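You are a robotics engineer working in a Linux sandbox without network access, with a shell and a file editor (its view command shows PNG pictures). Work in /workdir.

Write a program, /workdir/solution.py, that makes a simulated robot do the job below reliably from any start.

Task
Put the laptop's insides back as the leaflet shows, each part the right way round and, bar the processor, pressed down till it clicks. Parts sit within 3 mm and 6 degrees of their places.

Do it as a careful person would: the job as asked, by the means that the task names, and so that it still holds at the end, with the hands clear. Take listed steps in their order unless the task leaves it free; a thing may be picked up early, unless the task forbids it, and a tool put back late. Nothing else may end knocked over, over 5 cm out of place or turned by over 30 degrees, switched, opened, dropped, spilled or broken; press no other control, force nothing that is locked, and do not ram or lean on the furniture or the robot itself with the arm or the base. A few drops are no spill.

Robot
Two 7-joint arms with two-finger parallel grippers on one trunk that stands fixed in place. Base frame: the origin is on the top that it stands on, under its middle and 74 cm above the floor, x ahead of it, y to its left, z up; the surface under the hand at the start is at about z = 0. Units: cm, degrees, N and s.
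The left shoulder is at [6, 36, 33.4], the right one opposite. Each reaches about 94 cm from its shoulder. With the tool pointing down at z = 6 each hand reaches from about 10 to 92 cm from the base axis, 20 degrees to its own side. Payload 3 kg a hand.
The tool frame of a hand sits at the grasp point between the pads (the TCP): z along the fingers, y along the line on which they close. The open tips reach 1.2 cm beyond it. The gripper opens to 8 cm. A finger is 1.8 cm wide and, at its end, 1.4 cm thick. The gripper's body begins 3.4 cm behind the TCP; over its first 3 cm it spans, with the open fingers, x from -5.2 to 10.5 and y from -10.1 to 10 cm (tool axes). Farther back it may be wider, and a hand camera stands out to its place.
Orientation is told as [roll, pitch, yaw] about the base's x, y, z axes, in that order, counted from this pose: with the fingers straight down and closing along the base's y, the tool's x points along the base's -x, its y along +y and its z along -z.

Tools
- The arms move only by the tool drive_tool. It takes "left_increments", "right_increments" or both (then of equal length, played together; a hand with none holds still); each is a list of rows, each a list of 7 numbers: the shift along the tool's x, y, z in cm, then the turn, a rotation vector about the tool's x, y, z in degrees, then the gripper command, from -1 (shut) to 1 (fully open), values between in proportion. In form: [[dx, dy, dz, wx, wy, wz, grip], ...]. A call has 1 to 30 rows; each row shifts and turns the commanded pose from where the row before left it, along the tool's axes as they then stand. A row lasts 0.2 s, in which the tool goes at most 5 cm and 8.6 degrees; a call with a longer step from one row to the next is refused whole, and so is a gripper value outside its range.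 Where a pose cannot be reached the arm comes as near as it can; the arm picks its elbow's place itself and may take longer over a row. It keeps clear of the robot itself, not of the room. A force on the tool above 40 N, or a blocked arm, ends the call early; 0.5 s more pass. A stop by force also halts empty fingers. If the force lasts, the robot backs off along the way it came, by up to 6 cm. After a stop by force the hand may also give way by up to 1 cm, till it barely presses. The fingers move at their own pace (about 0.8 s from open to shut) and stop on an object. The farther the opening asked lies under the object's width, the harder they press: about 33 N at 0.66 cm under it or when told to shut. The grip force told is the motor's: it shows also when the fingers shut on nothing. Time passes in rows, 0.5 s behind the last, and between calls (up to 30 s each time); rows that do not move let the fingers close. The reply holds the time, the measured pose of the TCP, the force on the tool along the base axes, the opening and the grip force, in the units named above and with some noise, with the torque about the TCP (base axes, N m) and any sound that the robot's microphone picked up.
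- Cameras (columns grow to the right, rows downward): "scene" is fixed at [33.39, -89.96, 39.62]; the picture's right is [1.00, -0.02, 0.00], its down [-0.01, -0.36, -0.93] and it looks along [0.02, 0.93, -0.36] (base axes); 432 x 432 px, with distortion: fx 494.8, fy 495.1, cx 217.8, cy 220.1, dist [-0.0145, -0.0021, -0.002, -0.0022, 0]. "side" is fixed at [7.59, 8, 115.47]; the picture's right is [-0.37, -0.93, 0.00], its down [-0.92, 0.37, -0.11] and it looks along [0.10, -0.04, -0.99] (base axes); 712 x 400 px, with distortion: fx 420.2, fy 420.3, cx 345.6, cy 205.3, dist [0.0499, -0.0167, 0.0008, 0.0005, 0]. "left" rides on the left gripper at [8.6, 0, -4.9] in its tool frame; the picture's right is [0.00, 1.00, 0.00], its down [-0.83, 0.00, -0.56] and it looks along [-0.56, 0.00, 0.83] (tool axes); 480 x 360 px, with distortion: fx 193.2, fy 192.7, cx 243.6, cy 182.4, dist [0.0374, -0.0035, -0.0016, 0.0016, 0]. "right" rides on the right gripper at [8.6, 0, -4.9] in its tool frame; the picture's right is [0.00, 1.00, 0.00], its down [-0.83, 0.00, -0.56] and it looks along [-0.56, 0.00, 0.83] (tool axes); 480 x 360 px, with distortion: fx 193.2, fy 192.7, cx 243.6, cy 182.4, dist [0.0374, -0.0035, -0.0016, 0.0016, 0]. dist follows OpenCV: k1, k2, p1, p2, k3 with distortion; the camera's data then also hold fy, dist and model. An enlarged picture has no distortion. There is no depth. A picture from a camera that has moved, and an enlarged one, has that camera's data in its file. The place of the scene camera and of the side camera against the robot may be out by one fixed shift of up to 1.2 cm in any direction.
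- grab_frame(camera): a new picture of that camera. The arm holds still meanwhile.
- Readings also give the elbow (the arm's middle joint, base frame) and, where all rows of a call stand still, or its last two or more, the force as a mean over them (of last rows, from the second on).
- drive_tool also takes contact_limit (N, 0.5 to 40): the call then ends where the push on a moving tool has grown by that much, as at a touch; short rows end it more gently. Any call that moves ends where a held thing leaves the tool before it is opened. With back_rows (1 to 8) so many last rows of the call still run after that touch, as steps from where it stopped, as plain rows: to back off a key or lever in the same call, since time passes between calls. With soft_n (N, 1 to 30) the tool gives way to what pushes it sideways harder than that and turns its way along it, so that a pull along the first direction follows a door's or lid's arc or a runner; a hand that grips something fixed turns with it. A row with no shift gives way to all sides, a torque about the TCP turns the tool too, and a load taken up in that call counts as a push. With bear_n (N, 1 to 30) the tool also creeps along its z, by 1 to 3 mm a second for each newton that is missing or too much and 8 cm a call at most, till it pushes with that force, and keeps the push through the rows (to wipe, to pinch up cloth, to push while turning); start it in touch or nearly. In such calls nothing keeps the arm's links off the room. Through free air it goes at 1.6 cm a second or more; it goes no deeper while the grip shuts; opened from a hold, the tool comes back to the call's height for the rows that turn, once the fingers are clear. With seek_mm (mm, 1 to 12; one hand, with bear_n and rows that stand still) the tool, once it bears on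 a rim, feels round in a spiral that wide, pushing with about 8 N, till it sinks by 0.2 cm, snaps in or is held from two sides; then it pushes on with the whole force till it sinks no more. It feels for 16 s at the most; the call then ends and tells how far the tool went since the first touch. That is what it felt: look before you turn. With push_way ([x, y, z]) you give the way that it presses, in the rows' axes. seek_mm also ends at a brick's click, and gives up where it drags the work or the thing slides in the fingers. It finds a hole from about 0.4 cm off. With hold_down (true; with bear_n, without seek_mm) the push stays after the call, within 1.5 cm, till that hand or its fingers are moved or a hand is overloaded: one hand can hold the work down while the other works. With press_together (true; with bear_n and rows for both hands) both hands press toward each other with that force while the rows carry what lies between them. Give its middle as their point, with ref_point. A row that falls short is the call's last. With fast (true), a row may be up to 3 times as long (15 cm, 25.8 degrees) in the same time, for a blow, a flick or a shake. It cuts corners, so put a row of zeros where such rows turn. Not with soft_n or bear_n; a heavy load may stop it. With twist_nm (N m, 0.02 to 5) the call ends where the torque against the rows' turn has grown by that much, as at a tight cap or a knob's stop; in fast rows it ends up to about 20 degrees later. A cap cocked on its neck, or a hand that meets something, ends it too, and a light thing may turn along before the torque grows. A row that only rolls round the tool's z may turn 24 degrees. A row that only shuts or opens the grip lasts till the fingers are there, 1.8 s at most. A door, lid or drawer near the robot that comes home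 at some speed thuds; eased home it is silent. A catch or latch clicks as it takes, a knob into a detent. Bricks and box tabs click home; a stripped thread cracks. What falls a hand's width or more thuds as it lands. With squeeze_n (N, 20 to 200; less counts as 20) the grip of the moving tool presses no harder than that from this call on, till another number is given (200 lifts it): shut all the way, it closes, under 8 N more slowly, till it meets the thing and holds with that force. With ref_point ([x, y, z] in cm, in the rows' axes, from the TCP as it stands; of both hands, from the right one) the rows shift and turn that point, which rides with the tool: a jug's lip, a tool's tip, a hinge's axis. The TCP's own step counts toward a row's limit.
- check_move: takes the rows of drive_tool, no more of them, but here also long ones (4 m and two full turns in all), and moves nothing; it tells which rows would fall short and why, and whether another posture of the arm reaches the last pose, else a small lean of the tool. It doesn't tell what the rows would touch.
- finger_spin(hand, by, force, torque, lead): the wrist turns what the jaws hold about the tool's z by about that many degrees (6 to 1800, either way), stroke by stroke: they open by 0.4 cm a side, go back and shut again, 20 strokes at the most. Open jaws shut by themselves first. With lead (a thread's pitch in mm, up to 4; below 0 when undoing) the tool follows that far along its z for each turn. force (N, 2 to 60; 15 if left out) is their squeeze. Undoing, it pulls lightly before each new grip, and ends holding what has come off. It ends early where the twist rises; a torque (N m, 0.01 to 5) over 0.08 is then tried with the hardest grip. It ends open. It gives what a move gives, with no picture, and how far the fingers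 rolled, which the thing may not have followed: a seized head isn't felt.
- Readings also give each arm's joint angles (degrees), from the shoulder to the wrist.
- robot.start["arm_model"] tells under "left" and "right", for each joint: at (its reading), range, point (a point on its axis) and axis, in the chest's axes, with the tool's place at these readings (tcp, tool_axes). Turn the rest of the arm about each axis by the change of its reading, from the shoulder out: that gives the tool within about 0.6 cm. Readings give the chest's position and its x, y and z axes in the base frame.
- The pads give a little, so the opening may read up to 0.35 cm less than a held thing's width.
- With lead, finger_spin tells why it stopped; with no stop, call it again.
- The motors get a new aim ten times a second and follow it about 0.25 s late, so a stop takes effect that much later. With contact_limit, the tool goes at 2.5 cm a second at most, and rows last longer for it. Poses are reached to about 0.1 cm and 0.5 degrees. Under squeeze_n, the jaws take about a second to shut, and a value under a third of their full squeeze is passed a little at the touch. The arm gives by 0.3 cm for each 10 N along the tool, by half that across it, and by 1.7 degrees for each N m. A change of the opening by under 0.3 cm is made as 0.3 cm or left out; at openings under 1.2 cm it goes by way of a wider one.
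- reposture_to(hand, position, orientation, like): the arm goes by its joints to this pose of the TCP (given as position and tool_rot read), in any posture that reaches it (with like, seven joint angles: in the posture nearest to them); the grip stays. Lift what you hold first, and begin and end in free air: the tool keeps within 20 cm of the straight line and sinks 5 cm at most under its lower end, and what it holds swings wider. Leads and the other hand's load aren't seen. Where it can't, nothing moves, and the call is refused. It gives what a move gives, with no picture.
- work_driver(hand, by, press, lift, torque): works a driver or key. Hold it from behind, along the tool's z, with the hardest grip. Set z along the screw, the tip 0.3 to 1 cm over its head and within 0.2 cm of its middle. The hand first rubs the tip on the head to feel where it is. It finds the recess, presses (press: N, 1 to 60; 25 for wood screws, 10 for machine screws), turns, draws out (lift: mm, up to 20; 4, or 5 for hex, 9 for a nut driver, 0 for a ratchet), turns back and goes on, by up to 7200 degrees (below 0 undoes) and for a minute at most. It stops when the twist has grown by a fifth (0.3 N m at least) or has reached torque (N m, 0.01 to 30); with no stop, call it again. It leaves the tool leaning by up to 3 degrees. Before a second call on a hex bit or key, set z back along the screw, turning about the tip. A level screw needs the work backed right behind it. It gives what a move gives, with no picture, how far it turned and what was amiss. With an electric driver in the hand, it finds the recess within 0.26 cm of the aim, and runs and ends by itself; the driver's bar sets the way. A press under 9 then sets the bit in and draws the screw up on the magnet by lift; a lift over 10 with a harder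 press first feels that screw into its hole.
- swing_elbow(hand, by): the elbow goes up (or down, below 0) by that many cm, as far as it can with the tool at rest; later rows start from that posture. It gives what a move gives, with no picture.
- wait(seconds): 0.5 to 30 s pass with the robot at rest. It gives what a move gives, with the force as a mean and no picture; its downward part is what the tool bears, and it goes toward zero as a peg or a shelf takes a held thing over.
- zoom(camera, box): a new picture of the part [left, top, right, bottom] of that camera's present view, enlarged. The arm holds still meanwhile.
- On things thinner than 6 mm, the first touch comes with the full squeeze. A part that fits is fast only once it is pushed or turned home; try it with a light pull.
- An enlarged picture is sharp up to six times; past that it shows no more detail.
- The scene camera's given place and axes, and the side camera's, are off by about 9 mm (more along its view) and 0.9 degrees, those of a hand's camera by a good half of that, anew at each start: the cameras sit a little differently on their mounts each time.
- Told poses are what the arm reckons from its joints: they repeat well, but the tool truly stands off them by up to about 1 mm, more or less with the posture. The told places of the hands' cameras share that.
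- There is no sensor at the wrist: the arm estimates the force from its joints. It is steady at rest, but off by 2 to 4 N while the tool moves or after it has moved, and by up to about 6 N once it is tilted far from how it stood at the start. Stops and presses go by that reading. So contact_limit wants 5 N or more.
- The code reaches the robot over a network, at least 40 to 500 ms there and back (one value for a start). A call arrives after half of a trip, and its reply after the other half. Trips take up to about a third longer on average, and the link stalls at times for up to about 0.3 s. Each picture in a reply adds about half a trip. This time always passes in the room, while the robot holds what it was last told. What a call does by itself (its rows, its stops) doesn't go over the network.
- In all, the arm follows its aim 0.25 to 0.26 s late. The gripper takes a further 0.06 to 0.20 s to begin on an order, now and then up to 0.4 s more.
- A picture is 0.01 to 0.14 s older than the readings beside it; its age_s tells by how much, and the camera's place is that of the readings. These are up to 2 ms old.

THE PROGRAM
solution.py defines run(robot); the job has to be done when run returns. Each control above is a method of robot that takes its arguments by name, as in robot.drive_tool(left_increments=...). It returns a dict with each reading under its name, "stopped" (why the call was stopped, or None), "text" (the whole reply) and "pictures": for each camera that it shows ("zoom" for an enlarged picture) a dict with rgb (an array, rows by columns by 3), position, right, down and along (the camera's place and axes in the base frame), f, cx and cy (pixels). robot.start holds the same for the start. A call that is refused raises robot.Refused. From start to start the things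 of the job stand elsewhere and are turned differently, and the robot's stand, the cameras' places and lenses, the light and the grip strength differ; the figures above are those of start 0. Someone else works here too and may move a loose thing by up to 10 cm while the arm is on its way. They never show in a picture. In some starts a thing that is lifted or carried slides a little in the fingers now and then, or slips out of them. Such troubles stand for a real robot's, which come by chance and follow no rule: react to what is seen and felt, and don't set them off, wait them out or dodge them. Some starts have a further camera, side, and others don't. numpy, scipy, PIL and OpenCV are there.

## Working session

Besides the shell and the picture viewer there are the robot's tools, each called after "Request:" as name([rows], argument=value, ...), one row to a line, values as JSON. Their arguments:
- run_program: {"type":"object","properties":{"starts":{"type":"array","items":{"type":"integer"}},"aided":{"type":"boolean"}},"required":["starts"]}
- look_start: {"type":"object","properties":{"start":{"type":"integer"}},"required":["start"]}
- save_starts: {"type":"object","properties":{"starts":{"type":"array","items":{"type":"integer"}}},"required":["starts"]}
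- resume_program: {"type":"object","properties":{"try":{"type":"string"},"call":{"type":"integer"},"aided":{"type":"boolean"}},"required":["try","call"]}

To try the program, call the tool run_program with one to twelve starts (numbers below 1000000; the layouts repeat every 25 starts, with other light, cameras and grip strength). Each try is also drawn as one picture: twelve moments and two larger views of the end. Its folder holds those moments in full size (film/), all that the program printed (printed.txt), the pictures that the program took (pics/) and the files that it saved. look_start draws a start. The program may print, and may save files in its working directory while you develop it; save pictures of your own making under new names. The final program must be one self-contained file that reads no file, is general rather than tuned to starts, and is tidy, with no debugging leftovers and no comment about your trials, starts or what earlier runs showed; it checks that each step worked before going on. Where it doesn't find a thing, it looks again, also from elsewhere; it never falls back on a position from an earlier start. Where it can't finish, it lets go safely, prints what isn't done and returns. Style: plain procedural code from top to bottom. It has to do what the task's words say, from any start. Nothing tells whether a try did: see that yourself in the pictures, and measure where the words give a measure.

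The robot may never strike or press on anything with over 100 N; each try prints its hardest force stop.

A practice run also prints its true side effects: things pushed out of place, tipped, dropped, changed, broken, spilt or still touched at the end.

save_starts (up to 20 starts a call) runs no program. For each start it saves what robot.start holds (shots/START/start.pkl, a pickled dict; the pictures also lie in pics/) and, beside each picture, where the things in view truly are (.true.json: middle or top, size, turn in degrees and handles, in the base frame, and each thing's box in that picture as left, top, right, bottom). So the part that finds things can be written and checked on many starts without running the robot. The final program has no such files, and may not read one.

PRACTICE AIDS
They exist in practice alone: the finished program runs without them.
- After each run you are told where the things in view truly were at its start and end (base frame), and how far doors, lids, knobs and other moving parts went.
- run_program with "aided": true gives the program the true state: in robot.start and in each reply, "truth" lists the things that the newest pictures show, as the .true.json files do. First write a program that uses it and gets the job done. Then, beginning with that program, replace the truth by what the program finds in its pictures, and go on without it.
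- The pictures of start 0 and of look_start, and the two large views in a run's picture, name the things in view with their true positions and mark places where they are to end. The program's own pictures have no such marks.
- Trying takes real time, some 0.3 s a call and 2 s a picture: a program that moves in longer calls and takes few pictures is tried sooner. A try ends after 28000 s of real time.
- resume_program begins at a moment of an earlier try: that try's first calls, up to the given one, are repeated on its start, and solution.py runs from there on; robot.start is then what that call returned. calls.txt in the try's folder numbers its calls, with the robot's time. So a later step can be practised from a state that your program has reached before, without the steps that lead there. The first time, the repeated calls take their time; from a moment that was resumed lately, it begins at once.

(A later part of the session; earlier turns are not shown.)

```bash
cd /workdir; v/show runs/027_start10/log.txt 'close|relook|lifted|in hand|seat moved|width' 420
```

```text
right [36.46 4.08 0.08] [0.31 0.12 -90.07] [-0.2 0.01 -0.05] [0.17 0.05 -0.09] 0.6080548250013427
left [36.42 4.06 -0.08] [0.22 0.16 -90.15] [0.31 0.7 -1.29] [0.11 -0.14 -0.12] 0.6060813936257434
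main board 52.6 centre: [47.8, 42.8, 1.5], yaw: 11.0, tilt: 5, foot_top_z: [0.0, 3.0]}
 plan (left, w 2.97, array([-0.44, 1.23, 1.31]), pitch, 0, depth 1.01 drop 0.00 cost 0.1, 0.9)
 stage 2.21 [0.04 -0.11 0.02 -0.18 -0.01 -0.11] None
 stage 1.41 [-0.05 0.03 -0.01 0.29 0.18 -0.12] None
 down None [0.08 0.05 0.05 -0.18 -0.01 0.39] [1.5, 0.2, 0.8]
 stage 1.98 [0.09 0.03 -0.01 0.15 0.05 0.09] None
 stage 1.43 [-0.03 -0.01 0.01 -0.35 -0.16 0.09] None
 stage 0.98 [-0.03 -0.01 0.01 0.15 -0.05 0.09] None
 down None [-0. -0.03 0.15 0.05 -0.05 -0.01] [0.0, 0.9, 2.9]
 open [0.01 -0.05 0.05 -0.05 0.25 -0.11] [0.6, 0.9, 3.4] 3.64
 after [0.02 -0.06 0.11 0.14 -0.63 -0.04] score 0.40 centre: [41.2, 2.5, 2.5], yaw: -90.0, tilt: 0, foot_top_z: [1.6, 3.5]}
 press left 0 room 1.21
 stage 0.80 [-0.02 0.02 -0.03 0.05 -0.35 0.04] None
 touch TOUCH7 [-0.01 0.02 0.24 0.05 -0.05 -0.06] [0.4, 0.4, 1.0] 0.0
 bear 12 1.9 s None [0.02 0.01 0.21 -0.15 -0.15 -0.06] [-1.7, 1.5, 12.8]
 HEARD 89 drive_tool heard: snap
 bear 20 1.9 s None [0.01 0.02 0.09 -0.15 0.15 -0.16] [-0.9, 1.3, 19.6]
 pressed centre: [41.1, 2.5, 2.4], yaw: -90.0, tilt: 0, foot_top_z: [1.5, 3.3]}
processor 99.1 centre: [18.0, -5.1, 0.2], yaw: 148.0, tilt: 0, foot_top_z: [0.0, 0.4]}
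 plan (right, w 3.50, array([0. , 0. , 0.3]), pitch, 12, depth 0.17 drop 0.00 cost 0.9, 0.9)
 stage 1.37 [-0.12 -0.02 0. -0.23 -0.03 0.5 ] None
 stage 0.57 [0.05 0.01 0.04 0.32 0.1 0.02] None
 down None [-0.04 -0.03 -0. -0.23 -0.03 0. ] [-0.3, 0.7, -0.4]
 stage 1.27 [0.03 -0.03 0.01 -0.09 0.15 0.08] None
 stage 0.72 [0.04 0.06 0.06 -0.09 0.15 0.08] None
 stage 0.27 [-0.11 0.01 -0.03 -0.09 0.15 0.08] None
 down TOUCH3 [0.01 0. 0.04 0.11 -0.34 0.08] [-1.1, 1.1, -0.4]
 open [-0. 0. 0.03 0.01 -0.34 0.08] [-0.7, 1.0, -1.0] 4.08
 after [0.02 -0.09 0.07 -1.1 0.65 0.41] score 0.71 centre: [42.8, 7.3, 2.3], yaw: -90.0, tilt: 0, foot_top_z: [2.1, 2.4]}
cooling fan 135.6 centre: [15.6, 19.6, 0.6], yaw: 45.0, tilt: 0, foot_top_z: [0.0, 1.1]}
 plan (right, w 5.60, array([0. , 0. , 1.1]), pitch, 0, depth 0.80 drop 0.00 cost 2.2, 0.9)
 stage 2.00 [0.08 0.03 0.05 -0.14 0.41 -0.16] None
 stage 1.20 [-0.03 -0.02 -0.02 0.07 -0.08 -0.17] None
 down None [0.03 -0.03 -0.02 0.07 -0.08 -0.27] [-1.5, 0.6, -0.4]
 stage 1.54 [-0.06 -0.02 -0.02 -0.07 0.05 0.06] None
 stage 0.99 [0.06 0.06 0.06 -0.07 0.05 -0.44] None
 stage 0.54 [-0.08 -0.08 -0.02 -0.07 0.05 0.06] None
 down None [0.06 0. 0.1 -0.07 -0.05 0.06] [-1.7, -1.3, 3.2]
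 open [0.04 0. 0.03 0.03 -0.05 0.06] [-1.8, -0.9, 1.8] 6.2
 after [0.01 0.07 0.16 -0.39 -1.7 0.04] score 0.62 centre: [38.4, 16.2, 2.0], yaw: -90.0, tilt: 0, foot_top_z: [1.5, 2.6]}
 press right 0 room 1.23
 stage 0.80 [0.04 -0. -0.05 -0.07 -0.18 -0.2 ] None
 touch TOUCH7 [-0.02 -0. 0.12 -0.07 -0.18 -0.2 ] [0.1, -0.2, 1.9] 0.0
 bear 12 1.9 s None [-0.01 -0. 0.09 0.03 -0.28 -0.2 ] [-0.7, -1.1, 11.4]
 HEARD 159 drive_tool heard: snap
 bear 20 1.9 s None [-0.03 -0.04 -0.03 0.13 -0.38 -0.2 ] [-1.9, -2.1, 19.0]
 pressed centre: [38.4, 16.2, 1.9], yaw: -90.0, tilt: 0, foot_top_z: [1.4, 2.5]}
heat sink 193.4 centre: [18.0, 6.7, 1.2], yaw: 8.0, tilt: 1, foot_top_z: [-0.2, 2.5]}
 plan (right, w 2.55, array([0. , 0. , 1.12]), pitch, 0, depth 0.73 drop 0.00 cost 0.5, 0.9)
 stage 1.93 [0.07 0. 0.01 0.17 -0.01 -0.02] None
 stage 1.13 [-0. 0.01 -0.04 0.17 -0.01 -0.12] None
 down None [0.01 -0.03 0.04 0.15 0.09 0.48] [-1.0, 0.5, 0.8]
 stage 1.92 [-0.04 -0.03 0.05 -0.22 0.11 -0.05] None
 stage 1.37 [-0.03 0.07 -0.06 0.18 0.3 0.06] None
 stage 0.92 [0.09 0.05 0.12 -0.12 -0.39 0.03] None
 down TOUCH11 [-0.01 0.01 0.17 0.18 0.2 -0.04] [-0.9, -0.2, 2.0]
 open [-0.01 -0. 0.16 0.18 0.2 -0.04] [-1.0, -0.8, 1.3] 3.2
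 after [-0.02 -0. 0.21 -1.07 0.65 -0.01] score 0.43 centre: [42.8, 11.4, 2.6], yaw: -90.0, tilt: 1, foot_top_z: [1.2, 3.9]}
 press right 0 room 1.11
 stage 0.80 [-0.03 0.06 -0. 0.03 0.03 0.01] None
 touch TOUCH6 [-0. -0.03 0.19 0.03 0.03 0.01] [0.2, 0.7, 1.6] 0.0
 bear 12 1.9 s None [0.03 0.01 0.17 0.03 -0.07 -0.09] [-0.7, -1.6, 12.1]
 HEARD 200 drive_tool heard: snap
 bear 20 1.9 s None [-0. -0.03 0.06 0.03 0.03 -0.09] [-4.6, -2.3, 21.2]
 pressed centre: [42.8, 11.5, 2.5], yaw: -90.0, tilt: 0, foot_top_z: [1.3, 3.7]}
coin cell 254.4 centre: [39.6, -36.0, 0.4], yaw: -105.0, tilt: 0, foot_top_z: [0.2, 0.5]}
 ELBOW [44.89 -40.2 6.04] [58.5, 40.1, -59.7, 135.1, 37.4, 61.5, -32.8] [1.61 19.55 -6.54 137.35 -0.11 51.13 -5. ]
 ELBOW [44.89 -31.8 6.04] [67.0, 38.3, -58.1, 134.8, 39.5, 62.4, -23.9] [-1.61 19.55 6.54 137.35 0.11 51.13 5. ]
 plan None
radio card 259.9 centre: [31.5, -23.9, 1.0], yaw: -92.0, tilt: 0, foot_top_z: [0.8, 1.2]}
 ELBOW [38.15 -25.56 7.14] [87.7, 28.3, -62.5, 146.7, 29.2, 53.6, -28.5] [28.13 11.98 -8.52 147.76 -1.21 48.28 -5. ]
 ELBOW [34.42 -17.7 7.14] [96.6, 25.9, -60.0, 145.9, 32.2, 55.3, -18.1] [22.64 11.98 8.52 147.76 1.21 48.28 5. ]
 plan (right, w 2.70, array([0. , 0. , 0.32]), pitch, -12, depth 0.30 drop 0.00 cost 2.4, 0.7)
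 stage 1.50 [-0.06 -0.01 -0.04 0.01 0.17 0.03] None
 stage 0.70 [-0.03 0.01 0.01 0.01 0.17 0.03] None
 down None [0.06 0.01 0.04 0.01 0.17 -0.07] [-1.1, 0.2, 0.1]
 stage 1.36 [0.05 -0.03 -0.03 -0. 0.13 0.1 ] None
 stage 0.81 [0.02 0.03 0.01 0.1 0.13 0.2 ] None
 stage 0.36 [0.04 0.01 0.05 0.2 -0.36 -0.33] None
 down TOUCH5 [-0.05 -0. 0.31 0. 0.13 -0.3 ] [-1.5, 0.4, -0.1]
 HEARD 234 drive_tool heard: snap
 seek 3.7 s stopped in row 6 (right hand): it sank and bears again, or is held from two sides; the commanded pose is now the measured one [-0.02 0.27 0. -0.3 -0.06 -0.05] [0.4, 0.5, 0.5] | [the right tool went since the first touch: [0.01, 0.29, -0.28], heard: snap, stopped in row 6 (right hand): it sank and bears again, or is held from two sides; the commanded pose is now the measured one]
 open [-0.02 0.27 0. -0.3 -0.06 -0.05] [0.0, -0.5, 0.0] 3.28
 after [-0.04 0.01 0.07 -4.57 0.29 0.26] score 0.62 centre: [37.6, 8.5, 2.3], yaw: -90.0, tilt: 0, foot_top_z: [2.1, 2.5]}
 press right 0 room 0.31
 stage 0.80 [0.02 0.02 0.06 -0.08 -0.08 0.04] None
 touch TOUCH8 [-0.01 0.07 -0.06 -0.18 -0.08 0.04] [-0.9, 0.2, 0.9] 0.0
 bear 12 1.9 s None [0.01 0.07 -0.08 0.02 -0.18 0.04] [-1.5, 0.1, 11.9]
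 bear 20 1.9 s None [0.02 0.08 -0.09 0.12 -0.28 0.04] [-1.4, -1.7, 20.9]
 bear 30 1.9 s None [0.02 0.09 -0.1 0.32 -0.38 -0.06] [-2.7, -1.9, 30.1]
 pressed centre: [37.6, 8.5, 2.3], yaw: -90.0, tilt: 0, foot_top_z: [2.1, 2.5]}
memory stick 304.5 centre: [24.6, -20.0, 1.0], yaw: -90.0, tilt: 0, foot_top_z: [0.8, 1.2]}
 plan (left, w 3.00, array([0. , 0. , 0.3]), pitch, 0, depth 0.27 drop 0.00 cost 2.1, 0.7)
 ELBOW [36. -62. 36.] [25.9, -52.5, -54.1, 139.5, -40.2, 80.8, 33.9] [-38.68 -27.83 -2.01 142.43 -1.07 65.39 0. ]
 stage 1.47 [0.1 0.03 0.03 -0.02 0.17 0.07] None
 stage 0.67 [-0.06 -0.02 -0.01 -0.02 0.17 0.07] None
 down None [0.05 0.06 -0.01 0.18 -0.13 -0.23] [1.2, 0.0, 2.1]
 stage 1.52 [-0.03 0.07 0.08 -0.14 0.01 -0.07] None
 stage 0.97 [0.01 -0.01 0.02 -0.04 0.01 -0.07] None
 stage 0.52 [0.06 0.02 -0.01 -0.14 0.01 -0.07] None
 down TOUCH6 [0.03 -0.05 0.12 -0.14 0.01 -0.07] [0.5, 0.9, 2.9]
 open [0.03 -0.05 0.11 -0.14 0.01 -0.07] [0.7, 0.6, 1.9] 3.56
 after [0. -0.01 0.12 0.36 -0.2 -0.18] score 0.60 centre: [44.1, -2.1, 2.4], yaw: -90.0, tilt: 0, foot_top_z: [2.2, 2.6]}
 press left 0 room 0.41
 stage 0.80 [0.04 0.02 0.03 0.26 0.25 0.09] None
 touch TOUCH6 [-0.04 -0.01 0.22 -0.04 -0.35 0.09] [1.6, 0.5, 1.6] 0.0
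 bear 12 1.9 s None [0. -0.01 0.19 -0.24 -0.45 0.09] [0.2, 1.1, 10.8]
 HEARD 283 drive_tool heard: snap
 bear 20 1.9 s None [-0.03 0.05 0.06 -0.35 -0.65 -0.01] [-0.4, 1.9, 20.0]
 pressed centre: [44.0, -2.1, 2.3], yaw: -90.0, tilt: 0, foot_top_z: [2.1, 2.5]}
memory stick 351.3 centre: [24.6, -30.2, 1.0], yaw: -90.0, tilt: 0, foot_top_z: [0.8, 1.2]}
 ELBOW [31.12 -33.32 9.04] [89.9, -25.1, -90.8, 161.5, -38.2, 55.9, 20.2] [-7.51 -2.2 16.09 163.63 -4.57 46.16 -5. ]
 ELBOW [28.19 -23.93 9.04] [107.3, -25.7, -91.6, 162.1, -30.3, 51.9, 30.9] [42.14 -2.2 -16.09 163.63 4.57 46.16 5. ]
 plan (left, w 3.00, array([0. , 0. , 0.3]), pitch, 0, depth 0.27 drop 0.00 cost 3.0, 0.7)
 ELBOW [36. -62. 36.] [28.2, -54.6, -54.8, 139.1, -42.1, 82.8, 35.8] [-38.68 -27.83 -2.01 142.43 -1.07 65.39 0. ]
 CHECK left [35.97 62.04 35.87] [24.67 -30.13 1.95] [-49.7, -28.1, 7.8, 142.7, 4.1, 65.0, -4.6] [73.63 49.93 0.72 91.26 -1.29 39.02 -15. ] 26 left hand would fall short: row 25 (row 25: the arm would meet the robots body; short by 1.2 cm and 2.0 degrees; no clear posture reaches the last pose from here; it does with the tool turned by [0.0, 15.0, 0.0] degrees about the base axes)
 CHECK left [35.97 62.04 35.87] [24.67 -30.13 1.95] [-49.7, -28.1, 7.8, 142.7, 4.1, 65.0, -4.6] [73.63 49.93 0.72 91.26 -1.29 39.02 -15. ] 26 left hand would fall short: row 25 (row 25: the arm would meet the robots body; short by 1.2 cm and 2.0 degrees; no clear posture reaches the last pose from here; it does with the tool turned by [0.0, 15.0, 0.0] degrees about the base axes)
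 CHECK left [35.97 62.04 35.87] [24.67 -30.13 1.95] [-49.7, -28.1, 7.8, 142.7, 4.1, 65.0, -4.6] [73.63 49.93 0.72 91.26 -1.29 39.02 -15. ] 28 left hand would fall short: row 27 (row 27: the arm would meet the robots body; short by 0.7 cm and 0.0 degrees; no clear posture reaches the last pose from here; it does with the tool turned by [0.0, 15.0, 0.0] degrees about the base axes)
 CHECK left [35.97 62.04 35.87] [24.67 -30.13 1.95] [-49.7, -28.1, 7.8, 142.7, 4.1, 65.0, -4.6] [73.63 49.93 0.72 91.26 -1.29 39.02 -15. ] 30 left hand would fall short: row 29, 30 (row 29: the arm would meet the robots body; short by 5.8 cm and 0.0 degrees; no clear posture reaches the last pose from here; it does with the tool turned by [0.0, 15.0, 0.0] degrees about the base axes)
 STRETCH
 CHECK left [41.97 25.98 24.01] [24.67 -30.13 1.95] [14.0, -22.9, 1.7, 157.3, 0.9, 45.4, 15.0] [73.63 49.93 0.72 91.26 -1.29 39.02 -15. ] 17 left hand would fall short: row 16 (row 16: the arm would meet the robots body; short by 1.3 cm and 2.0 degrees; no clear posture reaches the last pose from here; it does with the tool turned by [0.0, 15.0, 0.0] degrees about the base axes)
 CHECK left [41.97 25.98 24.01] [24.67 -30.13 1.95] [14.0, -22.9, 1.7, 157.3, 0.9, 45.4, 15.0] [73.63 49.93 0.72 91.26 -1.29 39.02 -15. ] 17 left hand would fall short: row 16 (row 16: the arm would meet the robots body; short by 1.3 cm and 2.0 degrees; no clear posture reaches the last pose from here; it does with the tool turned by [0.0, 15.0, 0.0] degrees about the base axes)
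 CHECK left [41.97 25.98 24.01] [24.67 -30.13 1.95] [14.0, -22.9, 1.7, 157.3, 0.9, 45.4, 15.0] [73.63 49.93 0.72 91.26 -1.29 39.02 -15. ] 19 left hand would fall short: row 18 (row 18: the arm would meet the robots body; short by 0.9 cm and 0.0 degrees; no clear posture reaches the last pose from here; it does with the tool turned by [0.0, 15.0, 0.0] degrees about the base axes)
 CHECK left [41.97 25.98 24.01] [24.67 -30.13 1.95] [14.0, -22.9, 1.7, 157.3, 0.9, 45.4, 15.0] [73.63 49.93 0.72 91.26 -1.29 39.02 -15. ] 22 left hand would fall short: row 21, 22 (row 21: the arm would meet the robots body; short by 6.3 cm and 0.0 degrees; no clear posture reaches the last pose from here; it does with the tool turned by [0.0, 15.0, 0.0] degrees about the base axes)
TROUBLE the left hand has no way to [25. -30. 5.]
lid hinge 371.8 centre: [3.0, -12.5, 0.6], yaw: 122.0, tilt: 0, foot_top_z: [0.0, 1.3]}
 ELBOW [13.07 -17.14 8.71] [137.1, -27.3, -104.0, 166.2, 0.9, 52.7, 34.6] [22.84 4.65 22.72 164.63 32.36 59.96 10. ]
 ELBOW [11.59 -5.48 8.71] [162.8, -38.6, -112.8, 153.5, 3.1, 48.2, 47.4] [61.89 12.62 -1.49 150.29 45.14 63.52 15. ]
 plan (left, w 0.90, array([0. , 0. , 1.25]), pitch, -12, depth 0.63 drop 0.00 cost 1.5, 0.9)
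 ELBOW [36. -62. 36.] [29.7, -56.1, -55.8, 138.7, -43.4, 83.7, 36.4] [-38.68 -27.83 -2.01 142.43 -1.07 65.39 0. ]
 stage 1.83 [0.33 -0.12 1.56 0.14 0.26 0.27] None
TROUBLE the left hand did not get to [3. -12. 2.]: it fell short
lid hinge 402.7 centre: [28.8, -14.7, 1.2], yaw: 81.0, tilt: 16, foot_top_z: [0.2, 2.3]}
 ELBOW [35.66 -14.29 7.44] [148.1, -37.5, -115.1, 139.4, -41.2, 63.9, 25.6] [45.01 14.76 -7.41 142.23 -0.83 51.03 -5. ]
 ELBOW [29.68 -7.89 7.44] [157.3, -40.0, -113.5, 139.7, -39.0, 62.4, 35.3] [41.1 14.76 7.41 142.23 0.83 51.03 5. ]
 plan (right, w 2.40, array([0. , 0. , 1.25]), pitch, 0, depth 0.63 drop 0.00 cost 1.3, 0.9)
 CHECK right [29.62 -7.9 7.49] [28.81 -14.98 2.43] [157.3, -40.0, -113.5, 139.7, -39.0, 62.4, 35.3] [26.3 22.72 -0.48 170.5 -32.24 -26.05 65. ] 8 right hand would fall short: row 6 (row 6: the arm would meet the robots body; short by 0.5 cm and 4.0 degrees; another posture of the arm reaches the last pose)
 CHECK right [29.62 -7.9 7.49] [28.81 -14.98 2.43] [157.3, -40.0, -113.5, 139.7, -39.0, 62.4, 35.3] [26.3 22.72 -0.48 170.5 -32.24 -26.05 65. ] 8 right hand would fall short: row 6 (row 6: the arm would meet the robots body; short by 0.5 cm and 4.0 degrees; another posture of the arm reaches the last pose)
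 ELBOW [28.67 -15.95 5.79] [123.1, -38.1, -117.9, 163.4, -108.6, 17.6, 116.0] [35.12 14.42 -16.4 170.72 -57.7 -22.18 85. ]
 stage 1.83 [-0. -0.02 -0.07 0.07 0.39 -0.12] None
 stage 1.03 [0.04 0.01 0.05 -0.24 -0.27 -0.12] None
 down None [-0.04 0.01 0.01 -0.01 -0.1 0.18] [-1.5, -0.3, 1.0]
 CHECK right [28.81 -15.05 4.49] [45.76 -9.09 3.18] [116.9, -54.7, -116.0, 163.2, -111.1, 33.5, 110.9] [32.82 24.92 0.99 139.43 -1.58 15.36 35. ] 8 right hand would fall short: row 1 (row 1: the arm would meet the robots body; short by 0.7 cm and 0.0 degrees; another posture of the arm reaches the last pose)
 CHECK right [28.81 -15.05 4.49] [45.76 -9.09 3.18] [116.9, -54.7, -116.0, 163.2, -111.1, 33.5, 110.9] [32.82 24.92 0.99 139.43 -1.58 15.36 35. ] 8 right hand would fall short: row 1 (row 1: the arm would meet the robots body; short by 0.7 cm and 0.0 degrees; another posture of the arm reaches the last pose)
 CHECK right [28.81 -15.05 4.49] [45.76 -9.09 3.18] [116.9, -54.7, -116.0, 163.2, -111.1, 33.5, 110.9] [32.82 24.92 0.99 139.43 -1.58 15.36 35. ] 10 right hand would fall short: row 1 (row 1: the arm would meet the robots body; short by 0.7 cm and 0.0 degrees; another posture of the arm reaches the last pose)
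 CHECK right [28.81 -15.05 4.49] [45.76 -9.09 3.18] [116.9, -54.7, -116.0, 163.2, -111.1, 33.5, 110.9] [32.82 24.92 0.99 139.43 -1.58 15.36 35. ] 12 right hand would fall short: row 1, 2, 3, 4, 5, 6, 7, 8 (row 1: the arm would meet the robots body; short by 12.5 cm and 0.0 degrees; another posture of the arm reaches the last pose)
 STRETCH
TROUBLE the right hand cannot get into free air
```

```bash
cd /workdir; wc -l src/*.py; ls runs | tail -20
```

```text
  142 src/a_geom.py
   79 src/b_models.py
  201 src/c_fit.py
  132 src/d_arm.py
  206 src/e_room.py
   71 src/f_find.py
   49 src/g_parts.py
  114 src/h_grasp.py
  138 src/i_handle.py
   59 src/x_aided.py
   11 src/x_base.py
   25 src/x_close.py
   62 src/x_collect.py
   21 src/x_test.py
 1310 total
020_start9
021_start9
022_start0
023_start0
023_start6
024_start1
024_start10
024_start12
024_start14
024_start2
024_start21
024_start22
024_start23
024_start3
024_start5
025_start5
026_start10
026_start6
027_start10
027_start6
```

```bash
cd /workdir; cat src/a_geom.py src/b_models.py
```

```text
"""Puts a laptop's insides back into its case, in the order of the leaflet.

Lengths are in cm. A pose is a 4 x 4 matrix. In the frame of the case and of each
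seated part, x points to the right, y away from the robot and z up.
"""
from types import SimpleNamespace as Record

import cv2
import numpy as np
from scipy.ndimage import maximum_filter1d
from scipy.spatial import ConvexHull
from scipy.spatial.transform import Rotation

RANDOM = np.random.default_rng(0)
UP = np.array([0.0, 0.0, 1.0])


# ---------------------------------------------------------------- geometry

def unit(v):
    return v / np.maximum(np.linalg.norm(v, axis=-1, keepdims=True), 1e-9)


def dot(a, b):
    return np.sum(a * b, axis=-1)


def shift(x=0.0, y=0.0, z=0.0):
    pose = np.eye(4)
    pose[:3, 3] = x, y, z
    return pose


def turn(x=0.0, y=0.0, z=0.0):
    """The pose turned by this rotation vector, in degrees."""
    pose = np.eye(4)
    pose[:3, :3] = Rotation.from_rotvec([x, y, z], degrees=True).as_matrix()
    return pose


def inverse(pose):
    return np.linalg.inv(pose)


def apply(pose, points):
    return np.asarray(points, float) @ pose[:3, :3].T + pose[:3, 3]


def rotation_of(pose):
    return Rotation.from_matrix(pose[:3, :3]).as_rotvec(degrees=True)


def nudged(pose, step):
    """The pose shifted by step[:3] and turned about its own origin by step[3:], in base axes."""
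    result = turn(*step[3:]) @ pose
    result[:3, 3] = pose[:3, 3] + step[:3]
    return result


def difference(pose, start):
    """The step that nudges start to pose."""
    return np.r_[pose[:3, 3] - start[:3, 3], rotation_of(pose @ inverse(start))]


def gap(pose, other):
    """Distance and angle between two poses."""
    step = difference(pose, other)
    return np.linalg.norm(step[:3]), np.linalg.norm(step[3:])


def tilt_of(pose):
    return np.degrees(np.arccos(np.clip(pose[2, 2], -1, 1)))


# ---------------------------------------------------------------- shapes

def box(x0, x1, y0, y1, z0, z1, colour):
    """A solid is its corners and its colour. One without colour only hides and blocks."""
    return np.array([(x, y, z) for x in (x0, x1) for y in (y0, y1) for z in (z0, z1)], float), colour


def slab(x, y, width, depth, z0, z1, colour):
    return box(x - width / 2, x + width / 2, y - depth / 2, y + depth / 2, z0, z1, colour)


def rod(start, end, radius, colour):
    start, end = np.array(start, float), np.array(end, float)
    along = unit(end - start)
    across = unit(np.cross(along, [0.0, 1.0, 0.0] if abs(along[2]) > 0.9 else UP))
    angles = np.arange(16)[:, None] * np.pi / 8
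    ring = radius * (np.cos(angles) * across + np.sin(angles) * np.cross(along, across))
    return np.r_[start + ring, end + ring], colour


def disc(x, y, radius, z0, z1, colour):
    return rod((x, y, z0), (x, y, z1), radius, colour)


def prism(outline, z0, z1, colour):
    return np.array([(x, y, z) for x, y in outline for z in (z0, z1)], float), colour


def joined(*solids):
    return np.concatenate([corners for corners, _ in solids]), None


def shape(solids):
    """Faces and edges of a set of convex solids."""
    planes, owner, ends, sides = [], [], [], []
    for index, (corners, _) in enumerate(solids):
        hull = ConvexHull(corners)
        _, first, face = np.unique(np.round(hull.equations, 5), axis=0, return_index=True, return_inverse=True)
        face = face.ravel() + len(planes)
        planes += list(hull.equations[first])
        owner += [index] * len(first)
        for a, triangle in enumerate(hull.simplices):
            for k, b in enumerate(hull.neighbors[a]):
                if face[a] < face[b]:
                    ends.append(corners[np.delete(triangle, k)])
                    sides.append((face[a], face[b]))
    owner = np.array(owner)
    corners = np.concatenate([corners for corners, _ in solids])
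    colours = np.array([colour or (np.nan,) * 3 for _, colour in solids], float)
    return Record(solids=solids, planes=np.array(planes), owner=owner, ends=np.array(ends), sides=np.array(sides),
                  first=np.searchsorted(owner, np.arange(len(solids))), colours=colours[owner],
                  corners=corners, low=corners.min(0), high=corners.max(0))


def cast(body, origins, rays):
    """How far each ray goes till it meets the body, and which face it meets (-1 for none)."""
    rays = np.broadcast_to(rays, np.broadcast_shapes(np.shape(origins), np.shape(rays)))
    normals = body.planes[:, :3].T.astype(np.float32)
    slope = rays.astype(np.float32) @ normals
    slope[np.abs(slope) < 1e-7] = 1e-7
    crossing = -(np.float32(origins) @ normals + np.float32(body.planes[:, 3])) / slope
    entering = np.where(slope < 0, crossing, -np.inf)
    near = np.maximum.reduceat(entering, body.first, axis=1)
    far = np.minimum.reduceat(np.where(slope > 0, crossing, np.inf), body.first, axis=1)
    near[(near > far) | (far < 0)] = np.inf
    face = np.where(body.owner == near.argmin(1)[:, None], entering, -np.inf).argmax(1)
    depth = near.min(1)
    return depth, np.where(np.isfinite(depth), face, -1)
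# ---------------------------------------------------------------- the laptop

BLACK, PAD, GREY, WHITE, STEEL = (50, 50, 48), (70, 70, 68), (125, 128, 127), (215, 213, 195), (175, 175, 170)
GREEN, TEAL, NAVY, BLUE, RED = (45, 115, 65), (25, 100, 125), (35, 80, 150), (20, 115, 180), (175, 55, 45)
FINS, HOLE = (120, 65, 30), (95, 95, 85)
GOLD, YELLOW, ORANGE, COPPER, CREAM = (215, 175, 60), (195, 160, 30), (215, 150, 45), (195, 115, 55), (200, 190, 155)


def rounded(width, depth, radius):
    return [(sx * (width / 2 - radius * (1 - np.cos(a))), sy * (depth / 2 - radius * (1 - np.sin(a))))
            for sx in (-1, 1) for sy in (-1, 1) for a in np.radians([0, 30, 60, 90])]


def seat(x, y, width, depth, floor, top, guide_top, colour):
    """A raised pad with a pair of guides at each corner."""
    solids = [slab(x, y, width - 0.06, depth - 0.06, floor, top, colour)]
    along_x, along_y = min(0.6, width / 4), min(0.6, depth / 4)
    for sx in (-1, 1):
        for sy in (-1, 1):
            solids += [slab(x + sx * (width - along_x) / 2, y + sy * (depth / 2 + 0.16), along_x, 0.18, floor, guide_top, None),
                       slab(x + sx * (width / 2 + 0.16), y + sy * (depth - along_y) / 2, 0.18, along_y, floor, guide_top, None)]
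    return solids


PROCESSOR = [slab(0, 0, 3.5, 3.5, 0.08, 0.3, GREEN), slab(0, 0, 1.25, 1.58, 0.3, 0.39, STEEL),
             prism([(-1.72, -1.72), (-0.55, -1.72), (-1.72, -0.55)], 0.3, 0.31, GOLD), slab(0, 0, 3.2, 3.2, 0, 0.08, None)]
FAN = [prism(rounded(5.6, 5.6, 0.4), 0, 1.1, BLACK), box(-2.5, 2.5, 2.04, 2.75, 1.1, 1.11, ORANGE),
       disc(0, -0.3, 1.0, 1.1, 1.11, WHITE)]
DRIVE = [slab(0, 0, 7.8, 5.4, 0, 0.8, STEEL), box(-3.2, 2, -2, 2, 0.8, 0.82, WHITE),
         box(3.3, 3.91, -1.8, 1.8, 0.8, 0.82, BLACK)]
BATTERY = [slab(0, 0, 15, 5.4, 0, 0.9, BLACK), box(-5.83, -3.2, 1.72, 2.7, 0.9, 0.93, WHITE)]
SPEAKER = [slab(0, 0, 1.72, 4.74, 0, 1.1, BLACK), slab(0, 0, 1.2, 2.6, 1.1, 1.12, STEEL),
           disc(0, 1.9, 0.32, 1.1, 1.15, BLUE), disc(0, -1.9, 0.32, 1.1, 1.15, BLUE)]
HINGE = [slab(0, 0, 3.2, 1.4, 0, 0.45, STEEL), rod((-1.2, 0, 0.8), (1.2, 0, 0.8), 0.45, STEEL)]
JACK = [slab(0, 0, 1.6, 1.4, 0, 1.2, YELLOW), box(0.3, 0.81, -0.71, 0.71, 1.1, 1.23, BLACK)]
PORTS = [slab(0, 0, 2.8, 4.0, 0.15, 0.32, RED), box(0, 1.4, 0.25, 1.65, 0.32, 1.0, STEEL),
         box(0, 1.4, -1.65, -0.25, 0.32, 1.0, STEEL), box(-1.15, -0.65, -0.8, 0.8, 0.32, 0.55, WHITE),
         slab(0, 0, 2.4, 3.6, 0, 0.15, None)]
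MEMORY = [slab(0, 0, 6.8, 3.0, 0, 0.3, GREEN), box(-3.18, 3.18, -1.46, -1.1, 0.3, 0.31, GOLD),
          *[slab(x, 0.3, 1.22, 1.7, 0.3, 0.4, BLACK) for x in (-2.4, -0.8, 0.8, 2.4)]]
RADIO = [slab(0, 0, 3.0, 2.7, 0, 0.32, NAVY), box(-1.28, 1.28, -1.32, -0.97, 0.32, 0.33, GOLD),
         box(-1.1, 1.1, -0.5, 0.87, 0.32, 0.42, STEEL)]
COIN = [disc(0, 0, 1.0, 0, 0.32, STEEL), disc(0, 0, 0.7, 0.32, 0.33, WHITE)]
SINK = [slab(0, 0, 6.2, 3.0, 0, 0.22, STEEL), slab(0, 0, 2.55, 2.55, 0.22, 1.12, COPPER),
        rod((-1.3, 0.9, 0.65), (-3.95, 0.9, 0.65), 0.3, COPPER), rod((-3.85, 0.9, 0.65), (-6.05, -0.22, 0.65), 0.3, COPPER),
        rod((-5.95, -0.22, 0.65), (-11.0, -0.22, 0.65), 0.3, COPPER), box(-11.17, -6.58, -0.94, 0.5, -1.25, 0.4, FINS),
        disc(-2.5, 0, 0.26, 0.22, 0.23, HOLE), disc(2.5, 0, 0.26, 0.22, 0.23, HOLE)]
BOARD = [slab(0, 0, 17, 10.5, 0, 0.13, TEAL), slab(-0.44, 1.23, 1.38, 2.97, 0.13, 1.31, STEEL),
         *[disc(-4.84 + x, 1.63, 0.17, 0.13, 1.75, GOLD) for x in (-2.5, 2.5)],
         *seat(-4.84, 1.63, 3.5, 3.5, 0.13, 0.52, 0.8, CREAM), *seat(4.57, 2.93, 6.8, 3.0, 0.13, 0.52, 0.8, PAD),
         *seat(4.57, -2.67, 6.8, 3.0, 0.13, 0.52, 0.8, PAD), *seat(-6.03, -3.48, 3.0, 2.7, 0.13, 0.52, 0.8, PAD),
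         *seat(-1.26, -3.57, 2.0, 2.0, 0.13, 0.52, 0.8, PAD)]
CASE = [slab(0, 0, 34.4, 23.9, 0, 0.92, BLUE), prism(rounded(32, 22, 1.0), 0.92, 1.2, GREY),
        *[slab(0, side * 10.89, 30, 0.22, 1.2, 1.7, GREY) for side in (-1, 1)],
        *[slab(side * 15.89, 0, 0.22, 20, 1.2, 1.7, GREY) for side in (-1, 1)],
        *[disc(x, y, 0.3, 0.92, 1.02, STEEL) for x in (-16.6, 16.6) for y in (-11.38, 11.38)],
        *[slab(x, -2.7, 1.4, 1.8, 0.92, 1.9, STEEL) for x in (-16.37, 16.37)],
        *[disc(x, y, radius, 1.2, top, GOLD) for x, y in ((-6.41, 9.33), (9.35, 4.83), (1.77, 0.14))
          for radius, top in ((0.42, 1.5), (0.18, 2.1))],
        *[slab(1.45 + x, 4.75 + y, 0.8, 0.8, 1.2, 1.5, GREY) for x, y in ((-7.5, -4.5), (7.5, -4.5), (0, 0), (7.5, 4.5))],
        *seat(-12.6, 9.37, 3.2, 1.4, 1.2, 1.28, 1.68, PAD), *seat(13.15, 9.37, 3.2, 1.4, 1.2, 1.28, 1.68, PAD),
        *seat(-12.2, 2.0, 5.6, 5.6, 1.2, 1.28, 1.68, PAD), *seat(14.55, 5.58, 1.6, 1.4, 1.2, 1.28, 1.68, PAD),
        *seat(13.95, 0.78, 2.8, 4.0, 1.2, 1.28, 1.68, PAD), *seat(-14.28, -6.78, 1.8, 4.8, 1.2, 1.28, 1.68, PAD),
        *seat(14.28, -6.78, 1.8, 4.8, 1.2, 1.28, 1.68, PAD), *seat(-8.12, -6.28, 7.8, 5.4, 1.2, 1.28, 1.68, PAD),
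        *seat(4.47, -6.28, 15, 5.4, 1.2, 1.28, 1.68, PAD)]
PINK = (200, 145, 150)
MATS = [slab(-30.8, 0.5, 24, 29.5, 0, 0.2, PINK), slab(30.8, 0.5, 24, 29.5, 0, 0.2, PINK),
        slab(-23.5, -1.3, 4.4, 2.3, 0.2, 1.6, PINK),
        *[slab(x, y, width, depth, 0.2, 0.8, PINK) for x, y, width, depth in (
            (-29.5, 9.4, 14.4, 8.5), (-38.6, -1.35, 1.1, 1.1), (-33.65, -10.55, 6.4, 4.8), (-23.5, -10.55, 5, 5),
            (28, 10.95, 14.4, 4.75), (21.5, 2.5, 1.15, 4.2), (26.75, 2.5, 1.15, 4.2), (33, 2.5, 1.1, 2.65),
            (38, 2.5, 1.1, 2.65), (22.2, -5.1, 2.9, 2.9), (28.95, -5.1, 2.45, 2.15), (35.5, -5.1, 2.25, 3.4),
            (41, -5.1, 1.35, 1.35), (23.9, -11.85, 6.2, 2.4), (34.1, -11.85, 6.2, 2.4))]]
SURROUNDINGS = [joined(box(-21.2, 21.2, 17.9, 38, 0, 0.4, None), box(-21.2, 21.2, 33, 38, 25, 26, None)),  # leaflet
                joined(box(52.5, 85, 18, 38, 0, 0.4, None), box(52.5, 85, 33, 38, 25, 26, None)),  # the other kit
                box(48.6, 85, -14.3, -6.5, 0, 2.4, None), box(53.3, 85, 9.3, 16, 0, 2.4, None), box(59, 85, -7, 10, 0, 4, None),
                box(-100, 100, 36, 60, 0, 150, None)]  # wall
ROBOT_BODY = [*[disc(6, y, 7.6, 0, 45, None) for y in (-36, 36)], *[box(-10, 7.5, y - 9.6, y + 9.6, 0, 2, None) for y in (-36, 36)],
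              *[box(-10, 5, y - 8, y + 8, 0, 14, None) for y in (-36, 36)], box(-10, 7, -6.5, 6.5, 0, 12, None), disc(0, 0, 5, 0, 120, None)]
```

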